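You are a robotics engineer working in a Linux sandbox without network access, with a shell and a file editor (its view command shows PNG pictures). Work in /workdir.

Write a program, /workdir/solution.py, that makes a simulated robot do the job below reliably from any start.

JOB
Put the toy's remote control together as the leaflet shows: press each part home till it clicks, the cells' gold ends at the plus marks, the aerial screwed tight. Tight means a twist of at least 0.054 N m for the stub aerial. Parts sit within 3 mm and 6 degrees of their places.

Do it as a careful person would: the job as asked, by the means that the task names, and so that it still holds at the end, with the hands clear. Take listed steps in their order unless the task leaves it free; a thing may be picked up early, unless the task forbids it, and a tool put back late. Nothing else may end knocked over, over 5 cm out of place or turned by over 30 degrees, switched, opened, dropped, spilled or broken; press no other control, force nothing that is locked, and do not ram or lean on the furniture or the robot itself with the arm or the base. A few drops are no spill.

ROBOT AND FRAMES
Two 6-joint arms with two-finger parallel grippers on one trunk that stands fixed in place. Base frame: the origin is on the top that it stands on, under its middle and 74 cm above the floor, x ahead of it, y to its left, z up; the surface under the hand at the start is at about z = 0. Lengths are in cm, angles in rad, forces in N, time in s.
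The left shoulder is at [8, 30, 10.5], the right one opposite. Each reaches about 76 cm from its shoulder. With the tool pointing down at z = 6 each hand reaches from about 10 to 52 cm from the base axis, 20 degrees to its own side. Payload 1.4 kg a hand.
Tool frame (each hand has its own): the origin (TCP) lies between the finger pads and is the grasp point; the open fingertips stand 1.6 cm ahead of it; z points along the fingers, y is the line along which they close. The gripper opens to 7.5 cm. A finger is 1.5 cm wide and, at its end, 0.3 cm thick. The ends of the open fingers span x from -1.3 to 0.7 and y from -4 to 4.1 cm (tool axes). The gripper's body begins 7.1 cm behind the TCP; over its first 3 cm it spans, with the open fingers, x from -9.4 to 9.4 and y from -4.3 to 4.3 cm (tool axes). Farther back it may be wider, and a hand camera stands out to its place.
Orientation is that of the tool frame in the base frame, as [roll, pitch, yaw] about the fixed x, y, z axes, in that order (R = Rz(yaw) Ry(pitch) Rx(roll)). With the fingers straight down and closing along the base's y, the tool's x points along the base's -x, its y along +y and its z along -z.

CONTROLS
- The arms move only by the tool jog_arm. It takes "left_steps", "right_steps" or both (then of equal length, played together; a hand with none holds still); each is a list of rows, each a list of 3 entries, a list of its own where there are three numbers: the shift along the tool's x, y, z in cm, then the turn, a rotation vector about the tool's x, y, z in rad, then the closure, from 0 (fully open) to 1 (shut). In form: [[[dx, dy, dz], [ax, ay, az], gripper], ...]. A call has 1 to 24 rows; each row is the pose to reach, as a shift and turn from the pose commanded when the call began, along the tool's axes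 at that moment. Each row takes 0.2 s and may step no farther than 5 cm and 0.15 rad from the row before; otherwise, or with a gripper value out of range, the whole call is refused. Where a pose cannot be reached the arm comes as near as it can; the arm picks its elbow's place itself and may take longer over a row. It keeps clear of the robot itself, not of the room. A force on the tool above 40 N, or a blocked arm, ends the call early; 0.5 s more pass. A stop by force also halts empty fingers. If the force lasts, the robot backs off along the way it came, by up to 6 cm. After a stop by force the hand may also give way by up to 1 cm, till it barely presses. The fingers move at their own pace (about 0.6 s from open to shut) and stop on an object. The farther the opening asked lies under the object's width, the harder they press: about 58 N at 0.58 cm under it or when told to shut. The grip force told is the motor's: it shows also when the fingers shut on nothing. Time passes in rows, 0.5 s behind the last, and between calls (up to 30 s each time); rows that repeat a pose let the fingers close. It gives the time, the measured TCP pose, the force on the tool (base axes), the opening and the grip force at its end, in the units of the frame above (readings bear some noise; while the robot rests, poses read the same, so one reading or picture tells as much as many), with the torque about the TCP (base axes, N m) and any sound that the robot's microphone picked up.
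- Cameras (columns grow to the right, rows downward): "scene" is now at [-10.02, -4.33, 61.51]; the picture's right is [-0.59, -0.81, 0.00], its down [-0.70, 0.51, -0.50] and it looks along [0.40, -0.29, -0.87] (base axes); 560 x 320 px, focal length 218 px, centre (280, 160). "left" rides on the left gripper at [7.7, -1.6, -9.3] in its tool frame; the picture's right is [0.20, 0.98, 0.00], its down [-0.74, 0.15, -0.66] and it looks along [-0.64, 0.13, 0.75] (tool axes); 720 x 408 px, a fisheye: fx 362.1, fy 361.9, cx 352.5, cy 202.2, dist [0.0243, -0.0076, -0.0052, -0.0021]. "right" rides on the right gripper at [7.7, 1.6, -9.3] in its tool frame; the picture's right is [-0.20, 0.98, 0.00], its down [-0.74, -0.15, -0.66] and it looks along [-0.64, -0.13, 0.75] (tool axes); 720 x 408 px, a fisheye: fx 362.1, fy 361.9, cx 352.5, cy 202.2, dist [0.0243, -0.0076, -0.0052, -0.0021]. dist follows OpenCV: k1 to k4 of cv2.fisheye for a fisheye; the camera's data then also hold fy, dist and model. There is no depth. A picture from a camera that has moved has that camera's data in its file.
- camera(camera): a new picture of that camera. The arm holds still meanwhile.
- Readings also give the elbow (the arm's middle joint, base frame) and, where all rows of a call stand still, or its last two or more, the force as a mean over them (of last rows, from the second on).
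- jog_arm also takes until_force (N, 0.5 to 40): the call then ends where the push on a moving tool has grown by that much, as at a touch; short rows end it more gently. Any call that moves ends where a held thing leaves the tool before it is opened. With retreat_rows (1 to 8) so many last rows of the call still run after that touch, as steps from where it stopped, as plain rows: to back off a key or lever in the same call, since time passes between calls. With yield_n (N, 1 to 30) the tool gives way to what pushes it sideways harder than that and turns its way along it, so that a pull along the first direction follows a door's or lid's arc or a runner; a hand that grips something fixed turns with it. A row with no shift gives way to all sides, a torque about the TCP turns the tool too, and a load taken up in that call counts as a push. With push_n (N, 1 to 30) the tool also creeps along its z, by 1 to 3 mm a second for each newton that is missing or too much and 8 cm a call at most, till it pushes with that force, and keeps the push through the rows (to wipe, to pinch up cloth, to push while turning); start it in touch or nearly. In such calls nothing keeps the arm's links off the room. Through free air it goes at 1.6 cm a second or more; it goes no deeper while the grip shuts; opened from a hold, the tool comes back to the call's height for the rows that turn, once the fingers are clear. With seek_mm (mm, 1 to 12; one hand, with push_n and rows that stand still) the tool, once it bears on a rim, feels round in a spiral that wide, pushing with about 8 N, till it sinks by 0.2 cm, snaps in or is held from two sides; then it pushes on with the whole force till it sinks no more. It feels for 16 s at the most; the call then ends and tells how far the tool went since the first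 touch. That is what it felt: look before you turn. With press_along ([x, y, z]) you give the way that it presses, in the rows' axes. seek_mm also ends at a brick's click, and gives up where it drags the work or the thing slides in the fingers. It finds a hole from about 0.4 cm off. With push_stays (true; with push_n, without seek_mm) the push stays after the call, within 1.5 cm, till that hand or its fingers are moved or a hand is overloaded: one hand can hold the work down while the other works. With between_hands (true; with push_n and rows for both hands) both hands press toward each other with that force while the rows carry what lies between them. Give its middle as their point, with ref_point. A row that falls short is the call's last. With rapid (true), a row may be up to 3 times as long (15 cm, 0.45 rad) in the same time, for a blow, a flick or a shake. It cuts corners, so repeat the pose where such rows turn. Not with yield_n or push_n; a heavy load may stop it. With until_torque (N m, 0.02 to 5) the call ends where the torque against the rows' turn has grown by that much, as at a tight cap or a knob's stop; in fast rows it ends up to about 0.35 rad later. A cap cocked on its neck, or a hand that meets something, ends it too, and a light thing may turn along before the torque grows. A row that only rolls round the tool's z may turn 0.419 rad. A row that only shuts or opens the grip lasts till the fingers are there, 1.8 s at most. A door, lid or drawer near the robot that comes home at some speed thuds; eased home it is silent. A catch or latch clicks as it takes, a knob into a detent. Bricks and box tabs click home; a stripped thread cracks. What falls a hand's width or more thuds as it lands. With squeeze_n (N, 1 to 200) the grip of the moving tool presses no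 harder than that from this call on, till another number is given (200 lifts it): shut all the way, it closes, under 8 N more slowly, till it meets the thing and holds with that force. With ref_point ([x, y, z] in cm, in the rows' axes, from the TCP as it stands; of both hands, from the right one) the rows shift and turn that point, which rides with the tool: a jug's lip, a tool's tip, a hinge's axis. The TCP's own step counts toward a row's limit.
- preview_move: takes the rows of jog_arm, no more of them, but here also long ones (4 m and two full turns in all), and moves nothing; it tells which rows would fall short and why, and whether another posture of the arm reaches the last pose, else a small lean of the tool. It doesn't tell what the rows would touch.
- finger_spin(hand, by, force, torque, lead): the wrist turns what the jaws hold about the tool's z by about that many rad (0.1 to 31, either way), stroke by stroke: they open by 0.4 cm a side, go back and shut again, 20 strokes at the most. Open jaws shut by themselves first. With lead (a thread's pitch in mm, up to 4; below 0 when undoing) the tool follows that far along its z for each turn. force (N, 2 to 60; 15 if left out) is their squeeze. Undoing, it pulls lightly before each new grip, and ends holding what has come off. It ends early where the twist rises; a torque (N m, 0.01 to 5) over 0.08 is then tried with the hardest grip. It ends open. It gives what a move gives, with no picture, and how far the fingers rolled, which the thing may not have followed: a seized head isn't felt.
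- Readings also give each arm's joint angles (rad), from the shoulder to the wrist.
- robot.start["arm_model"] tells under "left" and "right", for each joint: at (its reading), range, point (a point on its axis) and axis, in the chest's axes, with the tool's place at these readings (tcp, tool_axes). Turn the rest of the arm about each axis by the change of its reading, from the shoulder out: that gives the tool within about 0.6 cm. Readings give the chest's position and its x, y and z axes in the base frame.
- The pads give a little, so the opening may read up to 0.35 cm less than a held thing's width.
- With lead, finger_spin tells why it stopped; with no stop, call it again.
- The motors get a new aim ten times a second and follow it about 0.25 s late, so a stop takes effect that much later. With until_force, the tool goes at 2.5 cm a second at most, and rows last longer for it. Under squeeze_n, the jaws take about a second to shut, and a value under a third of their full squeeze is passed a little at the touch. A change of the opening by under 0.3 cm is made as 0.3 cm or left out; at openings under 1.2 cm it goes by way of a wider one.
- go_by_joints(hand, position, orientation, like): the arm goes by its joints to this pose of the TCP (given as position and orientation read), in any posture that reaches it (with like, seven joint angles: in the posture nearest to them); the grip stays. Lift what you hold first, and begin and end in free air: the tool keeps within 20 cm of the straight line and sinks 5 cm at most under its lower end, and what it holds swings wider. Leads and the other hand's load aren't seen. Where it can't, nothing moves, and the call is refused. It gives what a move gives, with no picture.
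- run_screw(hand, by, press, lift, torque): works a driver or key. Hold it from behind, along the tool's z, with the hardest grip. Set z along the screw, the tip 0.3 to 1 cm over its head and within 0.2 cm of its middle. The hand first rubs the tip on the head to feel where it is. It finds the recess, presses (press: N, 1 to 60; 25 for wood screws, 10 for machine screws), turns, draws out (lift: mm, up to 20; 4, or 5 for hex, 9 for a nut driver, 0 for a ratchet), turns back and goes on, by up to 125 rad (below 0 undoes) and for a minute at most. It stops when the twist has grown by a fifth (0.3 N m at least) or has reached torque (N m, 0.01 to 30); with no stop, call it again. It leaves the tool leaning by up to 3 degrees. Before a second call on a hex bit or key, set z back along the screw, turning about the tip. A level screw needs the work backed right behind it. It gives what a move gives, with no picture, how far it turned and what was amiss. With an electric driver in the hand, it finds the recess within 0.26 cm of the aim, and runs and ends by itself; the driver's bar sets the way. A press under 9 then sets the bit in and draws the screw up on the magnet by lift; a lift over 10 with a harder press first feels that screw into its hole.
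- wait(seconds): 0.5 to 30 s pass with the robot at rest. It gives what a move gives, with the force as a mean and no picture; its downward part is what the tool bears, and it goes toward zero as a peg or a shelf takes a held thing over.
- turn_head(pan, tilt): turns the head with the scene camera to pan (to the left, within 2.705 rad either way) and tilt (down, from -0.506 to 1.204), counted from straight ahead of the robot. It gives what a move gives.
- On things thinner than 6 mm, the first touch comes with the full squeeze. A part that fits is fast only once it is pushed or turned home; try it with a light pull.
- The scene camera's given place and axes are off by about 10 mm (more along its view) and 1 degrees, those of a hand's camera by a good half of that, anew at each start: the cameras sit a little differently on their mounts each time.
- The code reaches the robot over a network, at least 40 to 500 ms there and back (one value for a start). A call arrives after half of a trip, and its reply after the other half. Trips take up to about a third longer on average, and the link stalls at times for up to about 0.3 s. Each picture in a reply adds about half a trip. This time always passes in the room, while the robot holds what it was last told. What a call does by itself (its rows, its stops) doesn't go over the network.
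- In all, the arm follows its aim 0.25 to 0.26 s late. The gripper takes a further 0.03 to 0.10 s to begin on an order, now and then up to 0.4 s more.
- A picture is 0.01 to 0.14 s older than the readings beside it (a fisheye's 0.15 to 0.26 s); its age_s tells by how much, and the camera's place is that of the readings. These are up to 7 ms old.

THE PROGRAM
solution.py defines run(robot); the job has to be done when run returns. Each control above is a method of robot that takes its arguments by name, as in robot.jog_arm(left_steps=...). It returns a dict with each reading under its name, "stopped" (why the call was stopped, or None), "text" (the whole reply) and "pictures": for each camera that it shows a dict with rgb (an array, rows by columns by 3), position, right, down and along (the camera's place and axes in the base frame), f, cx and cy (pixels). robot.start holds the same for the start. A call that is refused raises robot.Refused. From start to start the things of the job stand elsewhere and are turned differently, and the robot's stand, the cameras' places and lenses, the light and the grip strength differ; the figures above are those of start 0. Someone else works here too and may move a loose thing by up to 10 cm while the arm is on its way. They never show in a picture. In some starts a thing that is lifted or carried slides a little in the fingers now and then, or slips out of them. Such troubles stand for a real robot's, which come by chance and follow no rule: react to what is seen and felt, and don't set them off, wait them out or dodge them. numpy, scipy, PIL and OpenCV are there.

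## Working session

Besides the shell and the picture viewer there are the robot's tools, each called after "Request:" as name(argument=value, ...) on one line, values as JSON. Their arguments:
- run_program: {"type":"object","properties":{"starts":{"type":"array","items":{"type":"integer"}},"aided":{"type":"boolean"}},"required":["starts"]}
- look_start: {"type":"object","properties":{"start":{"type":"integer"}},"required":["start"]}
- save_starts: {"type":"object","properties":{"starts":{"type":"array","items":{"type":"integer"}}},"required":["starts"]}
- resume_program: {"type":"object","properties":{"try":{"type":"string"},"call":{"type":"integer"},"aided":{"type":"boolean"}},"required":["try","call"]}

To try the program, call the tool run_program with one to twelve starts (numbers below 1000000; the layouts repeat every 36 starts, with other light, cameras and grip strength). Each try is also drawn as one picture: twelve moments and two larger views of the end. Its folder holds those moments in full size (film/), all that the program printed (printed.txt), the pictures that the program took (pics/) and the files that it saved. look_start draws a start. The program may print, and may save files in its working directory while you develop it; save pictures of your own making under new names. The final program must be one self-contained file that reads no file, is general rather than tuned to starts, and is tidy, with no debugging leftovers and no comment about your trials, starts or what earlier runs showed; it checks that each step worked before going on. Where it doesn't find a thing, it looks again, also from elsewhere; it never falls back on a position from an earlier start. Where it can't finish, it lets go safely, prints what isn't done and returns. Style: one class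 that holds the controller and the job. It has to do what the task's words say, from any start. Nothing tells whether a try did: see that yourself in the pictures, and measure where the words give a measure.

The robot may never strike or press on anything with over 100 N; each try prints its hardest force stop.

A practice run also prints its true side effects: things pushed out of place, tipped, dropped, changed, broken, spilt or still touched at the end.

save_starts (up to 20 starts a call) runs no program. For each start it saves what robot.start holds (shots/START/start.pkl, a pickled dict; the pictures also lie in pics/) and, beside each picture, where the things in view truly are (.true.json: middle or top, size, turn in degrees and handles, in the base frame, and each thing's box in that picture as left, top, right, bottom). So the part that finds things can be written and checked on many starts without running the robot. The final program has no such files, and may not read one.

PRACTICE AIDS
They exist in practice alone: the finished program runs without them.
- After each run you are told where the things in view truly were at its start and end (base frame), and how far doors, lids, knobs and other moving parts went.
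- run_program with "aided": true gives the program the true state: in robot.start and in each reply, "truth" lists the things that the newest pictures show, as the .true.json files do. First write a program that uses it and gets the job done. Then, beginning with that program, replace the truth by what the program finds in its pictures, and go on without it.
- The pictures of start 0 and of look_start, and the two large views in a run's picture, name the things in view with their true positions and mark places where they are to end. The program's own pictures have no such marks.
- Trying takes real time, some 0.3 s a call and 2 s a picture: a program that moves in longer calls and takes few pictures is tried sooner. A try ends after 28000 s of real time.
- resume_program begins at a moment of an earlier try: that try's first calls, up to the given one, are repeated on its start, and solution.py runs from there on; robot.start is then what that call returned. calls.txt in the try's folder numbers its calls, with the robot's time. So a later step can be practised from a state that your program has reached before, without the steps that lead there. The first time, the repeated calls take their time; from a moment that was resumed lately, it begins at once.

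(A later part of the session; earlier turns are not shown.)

```bash
cd /workdir && cat src/b_parts.py src/i_find.py
```

```text
# ---------------------------------------------------------------- the parts

TABLE, NAVY, PALE, DARK, RED, ORANGE, SKY, GREEN, GOLD, STEEL = range(10)

# Each colour against the table's: brightness, red over green, blue over green (as logs), spread of the hue.
TONES = [(TABLE, 0.05, 0.0, 0.0, 0.05), (TABLE, -0.3, 0.0, 0.0, 0.05), (TABLE, -0.65, -0.03, -0.02, 0.05),
         (NAVY, -0.6, 0.1, 0.54, 0.1), (NAVY, -1.0, -0.02, 0.48, 0.11), (NAVY, -1.55, -0.03, 0.62, 0.15),
         (PALE, 0.4, 0.33, 0.12, 0.07), (PALE, 0.0, 0.29, 0.1, 0.07), (PALE, -0.3, 0.26, 0.08, 0.06),
         (DARK, -0.85, 0.3, 0.13, 0.08), (DARK, -1.3, 0.17, 0.07, 0.1), (DARK, -1.9, 0.3, 0.0, 0.16),
         (RED, -0.55, 1.45, 0.0, 0.2), (RED, -0.9, 1.2, 0.02, 0.18),
         (ORANGE, -0.2, 0.96, -0.59, 0.15), (ORANGE, -0.8, 0.79, -0.46, 0.15), (ORANGE, -1.3, 0.8, -0.4, 0.15),
         (SKY, -0.13, -0.45, 0.49, 0.14), (SKY, -0.7, -0.6, 0.42, 0.14),
         (GREEN, -0.62, -0.6, -0.33, 0.1), (GREEN, -1.1, -0.62, -0.32, 0.1),
         (GREEN, -0.62, -0.27, -0.17, 0.07), (GREEN, -1.0, -0.33, -0.2, 0.07),
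         (GOLD, -0.25, 0.47, -0.9, 0.2), (GOLD, -0.7, 0.25, -0.8, 0.2), (GOLD, 0.2, 0.45, -0.5, 0.12)]

BOARD_ROW, CELL_ROW, STUD = 1.15, -1.905, 6.86
RIM, CELL_RADIUS, REST_TOP = 1.15, 0.69, 0.6
TIP, TIP_X, GIVE = 1.6, 0.16, 0.027


def disc(x, y, radius, z, tag=DARK):
    return rod(x, y, radius, z, z + 0.005, tag)


def case_solids():
    solids = [block(0, 0, 14.9, 6.1, 0, 0.25, NAVY), block(0, -0.74, 14, 0.24, 0, RIM, NAVY),
              rod(0, BOARD_ROW, 0.29, 0.25, 1.17, NAVY), rod(STUD, BOARD_ROW, 0.19, RIM, 3.38, PALE),
              rod(-STUD, BOARD_ROW, 0.2, RIM, 1.62, NAVY)]
    for side in (1, -1):
        solids += [block(side * 6.865, 0, 1.27, 6.2, 0, RIM, NAVY), block(0, side * 2.982, 12.46, 0.236, 0, RIM, NAVY),
                   rod(side * 5.62, BOARD_ROW, 0.4, 0.25, 1.17, NAVY),
                   rod(side * 5.62, BOARD_ROW, 0.18, 1.17, 1.7, NAVY),
                   rod(side * STUD, CELL_ROW, 0.2, RIM, 1.62, NAVY),
                   block(side * 2.81, CELL_ROW, 3.04, 1.24, 0.25, 0.26, PALE)]
        for x in (1.0, 4.62):
            solids.append(block(side * x, CELL_ROW, 0.42, 2.0, 0.25, 0.63, NAVY))
            solids += [block(side * x, CELL_ROW + y, 0.42, 0.25, 0.25, RIM, NAVY) for y in (0.875, -0.875)]
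    for x in (-5.61, 0, 5.61):
        tab = block(x, CELL_ROW, 0.54, 1.0, 0.25, 1.58, NAVY)
        solids += [tab, loft(tab.high, block(x, CELL_ROW, 0.08, 1.0, 0, 1.74, PALE).high, PALE)]
    return solids


def board_solids():
    """The sides of the can and of the pins mirror the board, so only their tops show pale."""
    solids = [block(0, 0, 12.2, 2.9, 0, 0.16, GREEN), block(1.9, 0, 1.62, 1.79, 0.16, 1.07, GREEN),
              block(1.9, 0, 1.62, 1.79, 1.07, 1.08, PALE), rod(0, 0, 0.2, 0.16, 0.63, DARK)]
    for side in (1, -1):
        pins = [(-1.9, side * 0.7)] + [(side * 4.1 + x, y) for x in (0.5, -0.5) for y in (0.5, -0.5)]
        solids += [disc(side * 5.6, 0, 0.19, 0.16)] + [disc(x, y, 0.125, 0.7, PALE) for x, y in pins]
    return solids


def switch_solids(upper_face):
    """Bare metal looks pale or dark as the light falls; only a face that is turned up is always pale."""
    return [upper_face, block(0, 0, 2, 2, 0, 0.9, STEEL), rod(0, 0, 0.51, 0.9, 1.21, DARK, 0.23),
            rod(0, 0, 0.2, 1.21, 2.66, STEEL)]


def face_solids():
    solids = [block(0, 0, 15, 3.8, 0, 1.44, ORANGE), disc(6.83, 0, 0.27, 1.44)]
    solids += [disc(x, 0, 0.62, 1.44) for x in (-4.1, 0, 4.1)]
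    for side in (1, -1):
        arrow = side * np.array([(1.51, 0), (1.02, 0.26), (1.02, -0.26)])
        solids += [prism(arrow + (4.1, 0), 1.44, 1.445, DARK), prism(arrow[:, ::-1] - (4.1, 0), 1.44, 1.445, DARK)]
    return solids


def aerial_solids():
    return [rod(0, 0, 0.666, 0, 1.34, DARK), rod(0, 0, 0.666, 1.34, 1.89, DARK, 0.35),
            rod(0, 0, 0.317, 1.89, 6.48, DARK, 0.228), rod(0, 0, 0.224, 6.48, 6.58, RED, 0.324),
            rod(0, 0, 0.324, 6.58, 6.95, RED), rod(0, 0, 0.324, 6.95, 7.2, RED, 0.18)]


def cell_solids():
    return moved(pose(turn=PI / 2 * EY), [rod(0, 0, 0.68, -2.5, 0.86, GREEN), rod(0, 0, 0.695, 0.86, 2.5, GOLD)])


def finger_solids(opening):
    """Both fingers in the tool's frame; each ring is z, the far x, the inner y and the outer y."""
    rings = [(1.44, -0.4, -0.02, 0.275), (-1.21, -2.87, 0.08, 0.74), (-6.16, -6.7, 0.39, 2.8)]
    solids = []
    for side in (1, -1):
        loops = [[(x, side * (opening / 2 + y), z)
                  for x, y in ((0.72, inner), (0.72, outer), (far, outer), (far, inner))]
                 for z, far, inner, outer in rings]
        solids += [loft(a, b, DARK) for a, b in zip(loops, loops[1:])]
    return solids


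def kind(solids, colours, period=2 * PI, stand=0.0):
    """A kind of part: it looks the same after a turn by period (0: any), and stand is its z when on the table."""
    low, high = bounds(solids)
    return Rec(solids=solids, colours=colours, period=period, stand=stand, low=low, high=high, middle=(low + high) / 2,
               lift=max(4.5, high[2] + 1))


KINDS = {
    "case": kind(case_solids(), [NAVY, ORANGE]),
    "rest": kind([block(0, 0, 16, 12.4, REST_TOP - 0.02, REST_TOP, PALE)], [PALE], PI),
    "board": kind(board_solids(), [GREEN]),
    "switch": kind(switch_solids(block(0, 0, 2, 2, 0.9, 0.902, PALE)), [PALE], PI / 2),
    "button": kind([rod(0, 0, 0.815, 0, 0.54, RED), rod(0, 0, 0.58, 0.54, 1.58, RED),
                    rod(0, 0, 0.58, 1.58, 1.8, RED, 0.46)], [RED], 0),
    "module": kind([block(0, 0, 1.3, 2.6, 0, 0.87, SKY)], [SKY], PI),
    "face cover": kind(face_solids(), [ORANGE]),
    "knob": kind([rod(0, 0, 0.75, 0, 0.97, DARK), rod(0, 0, 0.75, 0.97, 1.17, STEEL, 0.61)], [DARK], 0),
    "aerial": kind(aerial_solids(), [DARK], 0),
    "cell": kind(cell_solids(), [GREEN, GOLD], stand=CELL_RADIUS),
    "battery cover": kind([block(0, 0, 15, 2.35, 0, 1.19, NAVY)], [NAVY], PI),
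}
KINDS["case"].high[2] = 1.75
SURE = 1.05
LARGE = ["case", "rest", "face cover", "battery cover"]
SMALL = ["board", "aerial", "module", "button"] + 2 * ["cell", "lying switch", "knob"]


def new_thing(name):
    """A thing with its pose in the base frame, in_tool while a hand holds it and seated once it is put in the case.

    It is fast when it is known to sit home, and stuck when a light pull did not free it. One that has tumbled may lie
    in any way; if it has been handled, even astray, on top of something else. Sightings of one group show it at one
    and the same spot, and trust rates the best of these.
    """
    return Rec(name=name, kind=KINDS[name], pose=None, trust=0.0, group=None, holder=None, in_tool=None, anchor=None,
               place=None, seated=None, fast=False, stuck=False, handled=False, tumbled=False, astray=False, pushes=0)


def upright(name):
    return name.replace("lying ", "").replace("propped ", "")


def reshape(thing, name, astray=False):
    thing.name, thing.kind, thing.astray = name, KINDS[name], astray


def grasp(x, tip, yaw, pitch=0.0):
    """The tool in a part's frame, with its fingertips at that x and height; at yaw 0 it closes along the part's y."""
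    turn = rotation(yaw * EZ) @ rotation(pitch * EY) @ DOWN
    return pose((x, 0, tip + 0.45 * abs(np.sin(pitch))), turn) @ pose((-0.05, 0, -TIP))


def poke(yaw, pitch):
    """The tool with the lowest part of its fingertips at the origin."""
    return pose(turn=rotation(yaw * EZ) @ rotation(pitch * EY) @ DOWN) @ pose((0.5 * np.sign(pitch) - TIP_X, 0, -TIP))


def grasps(width, spots, tip, yaws=(0, PI), pitches=(0, -0.2, 0.2, -0.4, 0.4, -0.6, 0.6), ground=0.0, spare=1.6):
    """Ways to hold a part; spots are x and cost, ground is the height of what lies under the open fingertips."""
    return [Rec(tool=grasp(x, tip, yaw, pitch), width=width, cost=cost + 3 * abs(pitch), ground=ground, spare=spare,
                feels=True) for x, cost in spots for yaw in yaws for pitch in pitches]


def slanted(hold, slant, opening):
    """A hold leant sideways, so that one fingertip stands that much higher than the other."""
    tips = pose(carry(hold.tool, (0.05, 0, TIP)))
    lift = max(0, hold.ground + 0.05 + 0.6 * abs(slant) - tips[2, 3])
    lean = pose(turn=slant / opening * np.cross(EZ, hold.tool[:3, 1]))
    return shifted(tips @ lean @ inverse(tips) @ hold.tool, lift * EZ)


ROUND = np.arange(12) * PI / 6
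GRASPS = {
    "case": grasps(6.2, [(0, 0), (2.5, 0.5), (-2.5, 0.5)], 0.3),
    "board": grasps(1.79, [(1.9, 0)], 0.4, ground=0.16, spare=0.75),
    "switch": grasps(2.0, [(0, 0)], 0.28, ROUND[::3]),
    "button": grasps(1.16, [(0, 0)], 0.9, ROUND),
    "module": grasps(2.6, [(0, 0)], 0.28),
    "face cover": grasps(3.8, [(0, 0)], 0.7),
    "knob": grasps(1.5, [(0, 0)], 0.3, ROUND),
    "aerial": grasps(1.36, [(0, 0)], 0.5, ROUND, (0,)),
    "cell": grasps(1.38, [(0, 0), (1.2, 0.8), (-1.2, 0.8)], -0.2, ground=-CELL_RADIUS),
    "battery cover": grasps(2.35, [(-3, 0)], 0.8, (0,)) + grasps(2.35, [(3, 0)], 0.8, (PI,)),
}


def add_lying(name, roll, spot, width, tip, foot, leans, solids=None):
    """Adds the kind and the holds of a part that has rolled over about its x, onto its side or its tip.

    It is held at the height spot of its own, with the fingertips that high over the table. Set down on the edge of its
    foot at one of the leans, it falls upright.
    """
    solids, rolled = solids or KINDS[upright(name)].solids, pose(turn=roll * EX)
    low, high = bounds(moved(rolled, solids))
    lying = shifted(rolled, (0, -(low[1] + high[1]) / 2, -low[2]))
    form = KINDS[name] = kind(moved(lying, solids), KINDS[upright(name)].colours)
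    form.tipped = [pose(-foot * EY, lean * EX) @ pose(foot * EY) @ inverse(lying) for lean in leans]
    across = flat(0, carry(lying, spot * EZ)[1], 0, -PI / 2)
    GRASPS[name] = [Rec(tool=across @ grasp(0, tip, yaw, lean * np.cos(yaw)), width=width, ground=0.0,
                        cost=abs(lean - 0.6) / 2 + 9 * (lean > 0.6) * (lean - 0.6), spare=1.6, feels=tip < 0.4)
                    for yaw in (0, PI) for lean in (0.7, 0.6, 0.5, 0.4, 0.2, 0, -0.2, -0.4, -0.6)]


SWITCH_ON_SIDE = switch_solids(block(0, 1.001, 2, 0.002, 0, 0.9, PALE))
add_lying("lying switch", PI / 2, 0.5, 2.0, 0.4, 1.0, (0.37, 0.55), SWITCH_ON_SIDE)
add_lying("propped switch", PI / 2 + 0.43, 0.5, 2.0, 0.4, 1.0, (0.37, 0.55), SWITCH_ON_SIDE)
add_lying("lying knob", PI / 2, 0.55, 1.5, 0.25, 0.75, (0.37, 0.55))
add_lying("lying button", PI / 2 + 0.22, 1.2, 1.16, 0.15, 0.815, (0.37, 0.55))
add_lying("lying aerial", PI / 2 + 0.06, 4.6, 0.53, 0.05, 0.666, (0.04,))

PUSHES = (8, 12, 17, 22, 27, 31)
GRIP, THREAD, TIGHT = 55, 8 * PI, 0.054


def place(name, x, y, z, rim, entered, spot=None, gap=0.0, pushes=PUSHES, free=False, tilt=0.0):
    """A part's place in the case.

    Beside its pins it comes to rest rim above it; below entered it is on them. It takes the pushes while it is held.
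    Once it is let go, fingertips that are gap apart press it at spot; a part with no such spot does not click. Unless
    it is free, the fingers close across the case, leaning by tilt.
    """
    return Rec(name=name, pose=flat(x, y, z), rim=rim, entered=entered, pushes=pushes, free=free, tilt=tilt, gap=gap,
               spot=None if spot is None else np.add((x, y, z), spot))


PLACES = [place("board", 0, BOARD_ROW, 1.2, 0.57, 0.35, (1.9, 0, 1.08)),
          *[place("switch", x, BOARD_ROW, 1.36, 0.54, 0.33, (0, 0, 0.9), 1.3) for x in (4.1, -4.1)],
          place("button", 0, BOARD_ROW, 1.36, 0.5, 0.25, pushes=(8,)),
          place("module", -1.9, BOARD_ROW, 1.36, 0.54, 0.33, (0, 0, 0.87), 1.3),
          place("face cover", 0, 1.18, 1.2, 2.2, 0.35, (-1.7, 0, 1.44), 1.3),
          *[place("knob", x, BOARD_ROW, 3.26, 0.8, 0.45, (0, 0, 1.17), free=True) for x in (4.1, -4.1)],
          place("aerial", STUD, BOARD_ROW, 3.0, 0.4, 0.2, pushes=(8,), free=True),
          *[place("cell", x, CELL_ROW, 1.36, 1.0, 0.78, (0, 0, 0.6), 0.7, (), tilt=0.15) for x in (2.81, -2.81)],
          place("battery cover", 0, -1.92, 1.2, 0.7, None, (0, 0, 1.19), pushes=())]

    # ------------------------------------------------------------ finding things

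    def photograph_room(self):
        shots = []
        for pan in (0, 0.8, -0.8):
            self.call("turn_head", pan=pan, tilt=1.05)
            picture = self.call("camera", camera="scene")["pictures"]["scene"]
            shots.append(develop(picture, table_colour(picture), camera_of(picture)))
            shots[-1].hidden = self.blocked(shots[-1], [])
        return shots

    def calibrate_head(self, shots):
        """Corrects the place of the head's camera by the things that the hands have found."""
        middle = flat(25, 0)
        solids = sum([moved(inverse(middle) @ t.pose, t.kind.solids) for t in self.things if t.pose is not None], [])
        given = inverse(shots[0].camera) @ middle
        shifts, prior = lattice(np.eye(3), (4, 4, 0), (8, 8, 0)), belief(given, [2, 2, 1.5, 0.02, 0.02, 0.02])
        _, guess = search(shots[0], solids, [NAVY, ORANGE, PALE], given, shifts, count=3000)
        fitted = fit([(shots[0], solids, [])], guess, prior, (5, 4, 3, 2, 1.5)).pose
        for shot in shots:
            shot.camera = shot.camera @ given @ inverse(fitted)

    def map_room(self, shots):
        """Finds the leaflet and the table's edges; walls stand at two of these and a neighbour's table at a third."""
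        views = np.array([ground_view(shot) for shot in shots])
        bare = views.sum(0) / np.maximum((views != 0).sum(0), 1)
        table, (depth, width) = table_frame(bare)
        inside = (abs(carry(inverse(table), GROUND)[..., :2]) < (depth, width)).all(-1)
        leaflet = leaflet_frame(bare * inside, yaw_of(table))
        self.room = [(leaflet, (0, -21, -9), (19, 21, 6)), (leaflet, (2.5, -21, -9), (16, 21, 27)),
                     (table, (depth, -200, -9), (200, 200, 99)), (table, (-200, -200, -9), (200, -width, 99)),
                     (table, (-200, width + 5, -9), (200, 200, 28)), (table, (-200, width, -9), (200, 200, -1)),
                     (table, (-200, -200, -9), (-depth, 200, -1))]

    def nearest_arms(self, point):
        return sorted(self.arms.values(), key=lambda arm: np.linalg.norm(arm.points[0, :2] - point[:2]))

    def scan(self, shot, wanted):
        """Takes from a picture the large things that are known already, and the wanted ones that it shows."""
        view = inverse(shot.camera)
        for thing in self.things:
            if thing.pose is None or thing.holder or thing.seated is not None:
                continue
            middle = carry(view, thing.pose[:3, 3])
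            in_view = np.linalg.norm(middle) < 50 and look_up(shot, project(shot.lens, middle))[2]
            if in_view and (thing.name in LARGE or any(t.name == thing.name for t in wanted)):
                self.locate(shot, thing, 3.0)
        for thing in wanted:
            if thing.pose is None:
                self.locate(shot, thing, anywhere=True)

    def all_found(self, wanted):
        """Once each of the things seems to be found, takes a closer look at the doubtful ones."""
        if all(thing.pose is not None for thing in wanted):
            for thing in wanted:
                if thing.pose is not None and thing.trust < SURE and self.tuned():
                    self.inspect(thing)
        return all(thing.pose is not None for thing in wanted)

    def search_table(self, wanted, rounds=3):
        """Looks over the table with the hands' cameras, bit by bit; tells whether the wanted things were found."""
        reach = np.min([np.linalg.norm(GROUND - arm.points[0] * (1, 1, 0), axis=2) for arm in self.arms.values()], 0)
        worth = np.exp(-(((GROUND - (25, -5, 0)) / (30, 55, 1)) ** 2).sum(2))
        worth *= self.may_lie(GROUND) & (reach > 7) & (reach < 56)
        for distance, heading in ((33, 0.0), (27, 0.9), (23, -0.9))[:rounds]:
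            unseen = worth * self.random.uniform(0.8, 1.2, worth.shape)
            heading += self.random.uniform(-0.5, 0.5) * min(len(self.shunned), 2)
            for _ in range(32):
                if self.all_found(wanted):
                    return True
                density = cv2.GaussianBlur(unseen, (0, 0), 5) * (unseen > 0)
                if density.max() < 0.04:
                    break
                point = GROUND.reshape(-1, 3)[density.argmax()]
                unseen[np.linalg.norm(GROUND - point, axis=2) < 5] = 0
                arm = self.nearest_arms(point)[0]
                if self.aim(arm, point, distance=distance, heading=heading):
                    shot = self.snap(arm)
                    self.scan(shot, wanted)
                    shot.hidden |= self.blocked(shot, self.room[:2])
                    close = np.linalg.norm(GROUND - shot.camera[:3, 3], axis=2) < distance + 11
                    clear = close & (ground_view(shot) != 0)
                    unseen[cv2.erode(clear.astype(np.uint8), np.ones((5, 5), np.uint8)) > 0] = 0
        return self.all_found(wanted)

    def tumble(self, thing):
        """Allows that a part lies in another way than it did."""
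        if thing.place is not None:
            thing.seated, thing.tumbled, thing.trust = None, True, 0.0

    def inspect(self, thing):
        """Looks at a thing from close by, if need be from several sides; unless it shows there, its pose is forgotten.

        Where no camera gets near, a good earlier sighting will do for the first try.
        """
        near, far = self.nearest_arms(thing.pose[:2, 3])
        sightings, believed = 0, thing.trust > SURE and not self.shunned
        for arm, view in ((near, {}), (near, dict(distance=28, heading=1.0)), (far, dict(distance=26)),
                          (near, dict(distance=28, heading=-1.0)), (near, dict(distance=22, heading=0.5))):
            if not self.aim(arm, carry(thing.pose, (0, 0, 0.5)), **view):
                continue
            believed = False
            if self.locate(self.snap(arm), thing, 3.0, 0.3, anywhere=True):
                sightings += 1
                if thing.trust > SURE or sightings == 3:
                    thing.tumbled = False
                    return True
            elif not sightings:
                self.tumble(thing)
        if not believed:
            thing.pose = thing.group = None
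        return believed

    def find(self, thing):
        """Looks at a thing where it was last seen; if it isn't there, searches the whole table."""
        for _ in range(2):
            if (thing.pose is not None or self.search_table([thing])) and self.inspect(thing):
                return
        raise RuntimeError(f"the {thing.name} is lost")

    def tuned(self):
        return not any(arm.caution for arm in self.arms.values())

    def tune(self, arm):
        """Looks at a large thing from several postures, which tells how far the joints' readings are off."""
        def unhandy(thing):
            return abs(np.linalg.norm(thing.pose[:2, 3] - arm.points[0, :2]) - 28) + 8 * (thing is self.rest)

        sightings = 0
        for thing in sorted(self.things[:len(LARGE)], key=unhandy):
            for heading, lean, distance in ((0, (0, 0.1), 27), (1.3, (0.3, 0.3), 27), (-1.3, (-0.3, -0.1), 27),
                                            (0, (0, 0.5), 30), (0.4, (0, -0.1), 25)):
                if self.aim(arm, carry(thing.pose, (0, 0, 0.5)), distance=distance, heading=heading, lean=lean):
                    sightings += self.locate(self.snap(arm), thing, 3.0, 0.3, anywhere=True) is not None
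            if sightings >= 4:
                arm.caution = 0.0
                return
        raise RuntimeError(f"the {arm.hand} hand's camera shows too little")

    def survey(self):
        """Maps the room and finds the large things, by which the cameras and the arms are calibrated."""
        shots = self.photograph_room()
        self.map_room(shots)
        for arm in self.arms.values():
            self.rise(arm, 16 - self.tool(arm)[2, 3])
        if not self.search_table(self.things[:len(LARGE)]):
            raise RuntimeError("the case, the covers and the parts rest are not all found")
        for arm in self.arms.values():
            if arm.caution:
                self.tune(arm)
        self.calibrate_head(shots)
        self.map_room(shots)

    def take_stock(self):
        """Finds the small parts, so as to keep clear of them. One that stays hidden is sought when its turn comes."""
        self.search_table(self.things, 2)
        for thing in self.things:
            if thing.pose is None and thing.name == "aerial":
                self.find(thing)
            elif thing.pose is not None and thing.trust < SURE:
                self.inspect(thing)
```

```bash
cd /workdir && ls runs/078_start203 | head -30; grep -n -E "TROUBLE|plan|STEP|station" runs/078_start203/log.txt | tail -50 | cut -c1-200; cat dev/replay.py; cat dev/devcls.py
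```

```text
calls.txt
film
film.png
fit012.pkl
fit014.pkl
fit017.pkl
fit019.pkl
fit022.pkl
fit024.pkl
fit026.pkl
fit028.pkl
fit030.pkl
fit032.pkl
fit034.pkl
fit037.pkl
fit039.pkl
fit041.pkl
fit043.pkl
fit045.pkl
fit047.pkl
fit051.pkl
fit056.pkl
fit078.pkl
fit080.pkl
fit084.pkl
fit088.pkl
fit100.pkl
fit1003.pkl
fit1010.pkl
fit1012.pkl
129:STEP 6 switch CHECKPOINT 171
131:   plan c174 ('lying switch', 'right', (0.09074851240296511), (0.0), None)
133:   TROUBLE c177 the lying switch has been moved
137:   plan c182 ('lying switch', 'left', (0.41966004387757344), (0.0), None)
144:   plan c204 ('switch', 'right', (0.2656031624043725), (0.0), None)
192:STEP 7 switch CHECKPOINT 249
194:   plan c251 ('lying switch', 'right', (0.0), (0.0), None)
201:   plan c269 ('switch', 'right', (0.22685850317111678), (0.0), None)
234:STEP 8 button CHECKPOINT 300
236:   plan c302 ('button', 'right', (4.717917177641743), (0.0), ([28., -4.]))
247:   plan c328 ('button', 'right', (0.0), (0.0), None)
292:STEP 9 module CHECKPOINT 367
294:   plan c369 ('module', 'right', (0.6074049569241771), (0.0), None)
344:STEP 10 face cover CHECKPOINT 412
346:   plan c414 ('face cover', 'right', (0.2909135559888745), (0.0), ([ 30., -10.]))
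356:   plan c437 ('face cover', 'left', (0.27431636216072275), (0.0), None)
393:STEP 11 knob CHECKPOINT 472
395:   plan c475 ('knob', 'right', (0.0), (0.0), None)
429:STEP 12 knob CHECKPOINT 507
431:   plan c509 ('knob', 'right', (0.0), (0.0), None)
463:STEP 13 aerial CHECKPOINT 543
465:   plan c546 ('aerial', 'right', (0.27877932133524275), (0.15280244880339988), None)
549:STEP 14 cell CHECKPOINT 850
551:   plan c853 ('cell', 'left', (2.641770233729777), (0.041770233729777444), ([32., -6.]))
561:   plan c878 ('cell', 'right', (2.683281879181169), (0.041770233729777444), None)
564:   TROUBLE c885 the cell is not where it was
569:   plan c890 ('cell', 'left', (3.1977246307520923), (0.061805626741593234), ([18.,  6.]))
579:   plan c917 ('cell', 'right', (4.357861358050258), (0.061805626741593234), None)
582:   TROUBLE c926 the cell is not where it was
587:   plan c932 ('cell', 'right', (3.744463372464593), (0.094385082324937), ([30., -8.]))
597:   plan c962 ('cell', 'right', (3.7909694496295088), (0.094385082324937), None)
600:   TROUBLE c968 the cell is not where it was
605:   plan c973 ('cell', 'right', (3.5726610313072396), (0.09428980553437984), ([18., 12.]))
615:   plan c1003 ('cell', 'right', (3.2519684829036892), (0.09428980553437984), None)
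617:   TROUBLE c1007 the cell is not where it was
621:   station c1012 ((0.013484385893221975), (0.013484385893221975), ([15.44, -7.75]), (0.39279920548989516))
624:   plan c1015 ('cell', 'right', (4.051811359639101), (0.09435299570639), ([ 28., -10.]))
634:   plan c1037 ('cell', 'right', (3.1159081793992054), (0.09435299570639), None)
637:   TROUBLE c1042 the cell is not where it was
642:   plan c1047 ('cell', 'right', (4.890689739339978), (0.4038511640731766), ([32., -6.]))
652:   plan c1073 ('cell', 'right', (4.480335916515578), (0.4038511640731766), None)
655:   TROUBLE c1080 the cell is not where it was
660:   plan c1085 ('cell', 'right', (4.000869635785488), (0.36081209025955746), ([18., 12.]))
670:   plan c1108 ('cell', 'left', (4.106164512576143), (0.36081209025955746), ([18., 12.]))
680:   plan c1134 ('cell', 'right', (4.482464984013741), (0.36081209025955746), None)
683:   TROUBLE c1143 the cell is not where it was
688:   plan c1150 ('cell', 'left', (4.845813890143552), (0.3969100872706637), ([18., 12.]))
698:   plan c1173 ('cell', 'left', (3.715526191806152), (0.3969100872706637), ([18., 12.]))
708:   plan c1193 ('cell', 'right', (8.957600132292427), (0.3969100872706637), None)
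711:   TROUBLE c1202 the cell is not where it was
exec(open('/workdir/dev/lib.py').read())
for _f in [''.join(open(f).read() for f in sorted(glob.glob('/workdir/src/[e-y]_*.py')))]: exec(compile(_f,'cls','exec'))
exec(open('/workdir/dev/devcls.py').read().replace("open('log.txt', 'w')","sys.stdout").split('class Dev')[0])
class Off(Assembler):
    def trace(s,*a): pass
    def get(s,n,k=0): return [t for t in s.things if t.name==n][k]
def rundir(run):
    r,s=str(run).split(':'); return f'/workdir/runs/{int(r):03d}_start{s}'
def snaps(d): return sorted(int(os.path.basename(f)[4:-4]) for f in glob.glob(d+'/snap*.pkl'))
def picfile(d,i):
    P=sorted((int(os.path.basename(f).split('_')[0]),f) for f in glob.glob(d+'/pics/*.png') if 'scene' not in f); S=snaps(d)
    C=[int(l.split()[0]) for l in open(d+'/calls.txt') if l.split()[-1]=='camera']
    if set(S)<=set(C): return sorted((int(os.path.basename(f).split('_')[0]),f) for f in glob.glob(d+'/pics/*.png'))[C.index(i)-len(C)][1]
    return P[S.index(i)-len(S)][1]
def load(run,i):
    d=rundir(run); D=pickle.load(open(f'{d}/snap{i:03d}.pkl','rb')); a=thaw(Off.__new__(Off),D['state']); h=D['hand']
    D['picture']['rgb']=cv2.imread(picfile(d,i))[:,:,::-1].copy()
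    a.call=lambda *x,**k:dict(pictures={h:D['picture']}); a.D=D
    return a,a.snap(a.arms[h])
def state(run,k): return thaw(Off.__new__(Off),pickle.load(open(f'{rundir(run)}/state{k}.pkl','rb')))
def layout(s):
    f='/workdir/dev/layouts.json'
    if os.path.exists(f): return json.load(open(f))[s%36]
    seen={}
    for c in ['scene','right','left']:
        for t in json.load(open(f'/workdir/shots/{s%36}/pics/000_{c}.true.json'))['things']: seen[(t['name'],tuple(t['centre']))]=t
    return list(seen.values())
def world(s):
    st=pickle.load(open(f'/workdir/shots/{s}/start.pkl','rb')); a=Off(Rec(start=st)); a.call=lambda *x,**k:dict(pictures=st['pictures'])
    for arm in a.arms.values(): arm.caution=0
    for t in sorted(layout(s),key=lambda t:'rest' not in t['name']):
        th=[k for k in a.things if k.name==TN.get(t['name']) and k.pose is None]
        if th: th=th[0]; th.pose=flat(*t['centre'][:2],t['centre'][2] if th.name=='cell' else a.support(th,t['centre'][:2]).height,np.radians(t['yaw'])); th.truth=t; th.trust=1.3
    a.things=[t for t in a.things if t.pose is not None]
    a.shots=a.photograph_room()[:1]; a.calibrate_head(a.shots); a.map_room(a.shots)
    return a
def truth_rel(self, name):
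    c = [t for t in self.truth if t['name'] == 'remote control case']
    if not c: return None
    C = inverse(flat(*c[0]['centre'][:2], 0, np.radians(c[0]['yaw'])))
    out = [(carry(C, t['centre']).round(2).tolist(), t['foot_top_z'], round(float(wrap(t['yaw'] - c[0]['yaw'], 360))), t['tilt']) for t in self.truth if TN.get(t['name'], '').endswith(upright(name))]
    return [o for o in out if np.linalg.norm(o[0][:2]) < 8]


import pickle, time, traceback, os
np.set_printoptions(suppress=True, linewidth=200, precision=2)
TN = {'remote control case': 'case', 'parts rest': 'rest', 'circuit board': 'board', 'lever switch': 'lying switch', 'horn button': 'button', 'radio module': 'module',
      'face cover': 'face cover', 'lever knob': 'knob', 'stub aerial': 'aerial', 'battery cell': 'cell', 'battery cover': 'battery cover'}
LOG = open('log.txt', 'w')
def log(*a):
    print(*a, file=LOG); LOG.flush()
def fmt(T): return np.r_[T[:3, 3], np.degrees(Rotation.from_matrix(T[:3, :3]).as_euler('xyz'))].round(2).tolist()
def tw(o): return f'{o[:3].round(2).tolist()} {np.degrees(o[3:]).round(1).tolist()}'
def freeze(d):
    idx = lambda x, L: None if x is None else [t is x for t in L].index(True)
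    ts = [Rec(**dict(vars(t), kind=None, place=idx(t.place, PLACES))) for t in d.things]
    arms = {h: Rec(**dict(vars(a), held=idx(a.held, d.things))) for h, a in d.arms.items()}
    st = {k: v for k, v in vars(d).items() if k not in ('robot', 'things', 'case', 'rest', 'face', 'arms', 'picture', 'reading', 'shots', 'dropped')}
    st.update(things=ts, arms=arms, busy=d.busy.hand, reading={k: v for k, v in d.reading.items() if k not in ('pictures', 'arm_model')})
    return st
def thaw(d, st):
    vars(d).update(st)
    for t in d.things: t.kind = KINDS[t.name]; t.place = None if t.place is None else PLACES[t.place]
    for a in d.arms.values(): a.held = None if a.held is None else d.things[a.held]
    d.case, d.rest, d.face = d.things[:3]; d.busy = d.arms[vars(d).get('busy', 'right')]; vars(d).setdefault('shunned', []); vars(d).setdefault('thread', None)
    for t in d.things:
        for k, v in dict(handled=t.place is not None, stuck=False, tumbled=False, astray=False, pushes=0).items(): vars(t).setdefault(k, v)
    for a in d.arms.values(): vars(a).setdefault('span', d.opening(a) if a.held else 0); vars(a).setdefault('trail', [])
    for a in d.arms.values():
        if 'shift' not in vars(a):
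            a.shift = np.zeros(3); e = np.diag(np.r_[OFFSETS, .15, .15, .2]); e[6:, :6] = -jacobian(a, a.home, a.tool[:3, 3])[:3] * OFFSETS; a.prior = e @ e.T; a.spread = np.diag(np.r_[np.zeros(6), [.01] * 3]) + np.pad(a.spread, (0, 3)); d.old = True
    if 'fences' not in vars(d):
        d.fences = [(flat(*arm.points[0, :2]), (-3.3, -10, 0), (3.3, 10, 6.4)) for arm in d.arms.values()] + [(T, np.add(low, 0.8), np.subtract(high, 0.8)) for T, low, high in d.stand[:2]]
    return d
class Enough(Exception): pass
class Dev(Assembler):
    resumed = False; limit = 1900; calls = 0; dropped = None; truth = []; pressing = False; pressed = -9; step = 0; skipping = 0; stop_after = 99
    def call(self, control, **a):
        if self.calls > self.limit: raise Enough()
        try: r = super().call(control, **a)
        finally: self.calls += 1
        if control == 'camera':
            self.picture = r['pictures'][a['camera']]; self.truth = r.get('truth', [])
            if self.dropped is not None and self.dropped.pose is not None:
                c = [t for t in self.truth if TN.get(t['name'], '#').endswith(upright(self.dropped.name)) and np.linalg.norm(self.dropped.pose[:2, 3] - t['centre'][:2]) < 12]
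                if c: log('   LANDED', [(t['centre'], t['foot_top_z'], t['yaw'], t['tilt']) for t in c]); self.dropped = None
        else:
            extra = [l for l in r['text'].split('\n') if not l.startswith(('t:', 'stops so far', 'left_', 'right_', 'chest', 'head', 'left joints', 'right joints'))]
            if extra or r['stopped']: log('   !!', f'c{self.calls}', r['stopped'], extra)
        return r
    def grip(self, arm, force):
        super().grip(arm, force); r = self.reading; self.gripped = r['t']; log('   grip', f'c{self.calls}', self.opening(arm), r[arm.hand + '_gripper_force'], r[arm.hand + '_ft_force']); return r
    def snap(self, arm):
        shot = super().snap(arm); shot.n = self.calls
        pickle.dump(dict(picture=dict(self.picture, rgb=None), hand=arm.hand,  state=freeze(self)), open(f'snap{self.calls:03d}.pkl', 'wb'))
        return shot
    def terr(self, thing):
        c = [t for t in self.truth if TN.get(t['name'], '#').endswith(upright(thing.name))]
        if not c: return ''
        mid = carry(thing.pose, (thing.kind.high + thing.kind.low) / 2)
        t = min(c, key=lambda t: np.linalg.norm(mid[:2] - t['centre'][:2])); e = mid[:2] - t['centre'][:2]
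        return f'e{np.linalg.norm(e):.1f}' + (' WRONG' if np.linalg.norm(e) > 3 and thing.name not in LARGE or np.linalg.norm(e) > 5 else '')
    def locate(self, shot, thing, *a, **k):
        t0 = time.process_time(); r = super().locate(shot, thing, *a, **k)
        if r is not None or thing.pose is not None:
            log(f' loc {shot.n} {shot.arm.hand[0]} {thing.name}', None if r is None else f'q{r.quality:.2f} s{r.score:.2f} n{r.count} {fmt(thing.pose)} {self.terr(thing)}', f'{time.process_time() - t0:.1f}s')
        if r is not None: pickle.dump((thing.name, [t.name for t in self.things if t.fast] if thing is self.case else None, r.pose), open(f'fit{shot.n:03d}.pkl', 'ab'))
        return r
    def measure_held(self, shot, *a, **k):
        r = super().measure_held(shot, *a, **k); p = shot.arm.held
        log(f' held {shot.n} {p.name} {a} q{r.quality:.2f} s{r.score:.2f} n{r.count} d', tw(np.kron(np.eye(2), p.in_tool[:3, :3]) @ offset(p.in_tool, shot.arm.mount @ r.pose)), 'open', self.opening(shot.arm))
        pickle.dump((p.name, None, r.pose), open(f'fit{shot.n:03d}.pkl', 'ab'))
        return r
    def sticks(self, arm):
        r = super().sticks(arm); log('   sticks', r, self.truth_rel(arm.held.name)); return r
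    def sits(self, part, seat):
        r = super().sits(part, seat); log('   sits', r, self.truth_rel(part.name)); return r
    def truth_rel(self, name):
        c = [t for t in self.truth if t['name'] == 'remote control case']
        if not c: return None
        C = inverse(flat(*c[0]['centre'][:2], 0, np.radians(c[0]['yaw'])))
        out = [(carry(C, t['centre']).round(2).tolist(), t['foot_top_z'], round(float(wrap(t['yaw'] - c[0]['yaw'], 360))), t['tilt']) for t in self.truth if TN.get(t['name'], '').endswith(upright(name))]
        return [o for o in out if np.linalg.norm(o[0][:2]) < 8]
    def get(self, name, k=0): return [t for t in self.things if t.name == name][k]
    def trace(self, what, value):
        log('  ', what, f'c{self.calls}', tw(value) if isinstance(value, np.ndarray) and value.shape == (6,) else str(value).replace('np.float64', '').replace('array', ''))
        if what == 'TROUBLE' and 'slipped' in str(value):
            arm = [a for a in self.arms.values() if a.held][0]; self.dropped = arm.held; log('   SLIP', arm.held.name, fmt(self.tool(arm) @ arm.held.in_tool), 'since grip', round(self.reading['t'] - self.gripped, 1))
        if what == 'TROUBLE' and len(self.shunned) >= 7: raise Enough()
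        if what == 'TROUBLE':
            log('      at', ' < '.join(f'{f.name}:{f.lineno}' for f in traceback.extract_tb(value.__traceback__)[::-1] if f.name not in ('attempt',)))
    def tune(self, arm):
        super().tune(arm); log('   bias', f'c{self.calls}', np.degrees(arm.bias).round(1), arm.shift.round(1), np.degrees(np.sqrt(np.diag(arm.spread)[:6])).round(2))
    def state(self, arm, tag):
        r = self.reading; h = arm.hand
        rel = inverse(self.case.pose) @ self.tool(arm) @ arm.held.in_tool if arm.held else inverse(self.case.pose) @ self.tool(arm) @ pose((0, 0, TIP))
        log('  ', tag, f'c{self.calls}', *np.round(fmt(rel), 2), 'F', *r[h + '_ft_force'], 'o', r[h + '_opening'])
    def compare(self, arm, seat, *a):
        m = super().compare(arm, seat, *a)
        if self.pressed == self.calls - 1: self.state(arm, 'TAP'); log('      truth', self.truth_rel(arm.held.name))
        return m
    def shove(self, *a):
        super().shove(*a); self.call('camera', camera=self.busy.hand); log('   shoved', f'c{self.calls}', self.busy.hand, self.truth_rel('battery cover'))
    def regrip(self, arm):
        super().regrip(arm); log('   regrip', self.truth_rel('aerial'), fmt(self.case.pose))
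    def checkpoint(self):
        pickle.dump(freeze(self), open(f'state{self.calls}.pkl', 'wb'))
    def touch(self, arm, *a, **k):
        r = super().touch(arm, *a, **k); self.pressed = self.calls; self.state(arm, f'touch'); return r
    def press(self, arm, *a, **k):
        self.pressing = True
        try: return super().press(arm, *a, **k)
        finally: self.pressing = False; self.pressed = self.calls
    def jog(self, arm, *a, **k):
        r = super().jog(arm, *a, **k)
        if self.pressing: self.state(arm, 'press')
        return r
    def attempt(self, step, *a):
        if step.__name__ == 'press_again':
            if self.step > self.stop_after or self.resumed: return
            if self.latched != a[1]: log('   AGAIN', self.latched, a[1], f'c{self.calls}')
            return super().attempt(step, *a)
        if self.skipping: self.skipping -= 1; return
        self.resumed = False
        if self.step > self.stop_after: return
        self.checkpoint(); c, t0 = self.calls, time.process_time(); name = a[0].name if a and hasattr(a[0], 'name') else step.__name__
        log('STEP', self.step, name, 'CHECKPOINT', self.calls)
        super().attempt(step, *a); self.step += 1
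        log('DONE', name, f'calls {self.calls - c} cpu {time.process_time() - t0:.0f} t {self.reading["t"]:.0f}', self.truth_rel(name) if a and hasattr(a[0], 'name') else '')
        if self.step > 10: log('   ALSO', self.truth_rel('face cover'), self.truth_rel('knob'), [(t['foot_top_z'], t['tilt']) for t in self.truth if t['name'] == 'remote control case'])
STATE = None
def make(robot):
    if STATE is None: return Dev(robot)
    import base64, zlib
    key = lambda s: sum(np.abs(np.subtract(s['reading'][h + '_position'], robot.start[h + '_position'])).sum() for h in HANDS) if 'left_position' in robot.start else abs(s['reading']['t'] - robot.start.get('t', 0))
    d = thaw(Dev.__new__(Dev), min([pickle.loads(zlib.decompress(base64.b64decode(s))) for s in STATE], key=key)); d.robot = robot; d.skipping = d.step; d.resumed = True; vars(d).setdefault('latched', sum(t.fast and t.place.spot is not None for t in d.things))
    return d
def run(robot, stop_after=99):
    d = make(robot); d.stop_after = stop_after
    try: d.work()
    except Enough: log('ENOUGH'); print('ENOUGH')
    except Exception: log(traceback.format_exc()); print('CRASH')
    log('END', d.calls)
```

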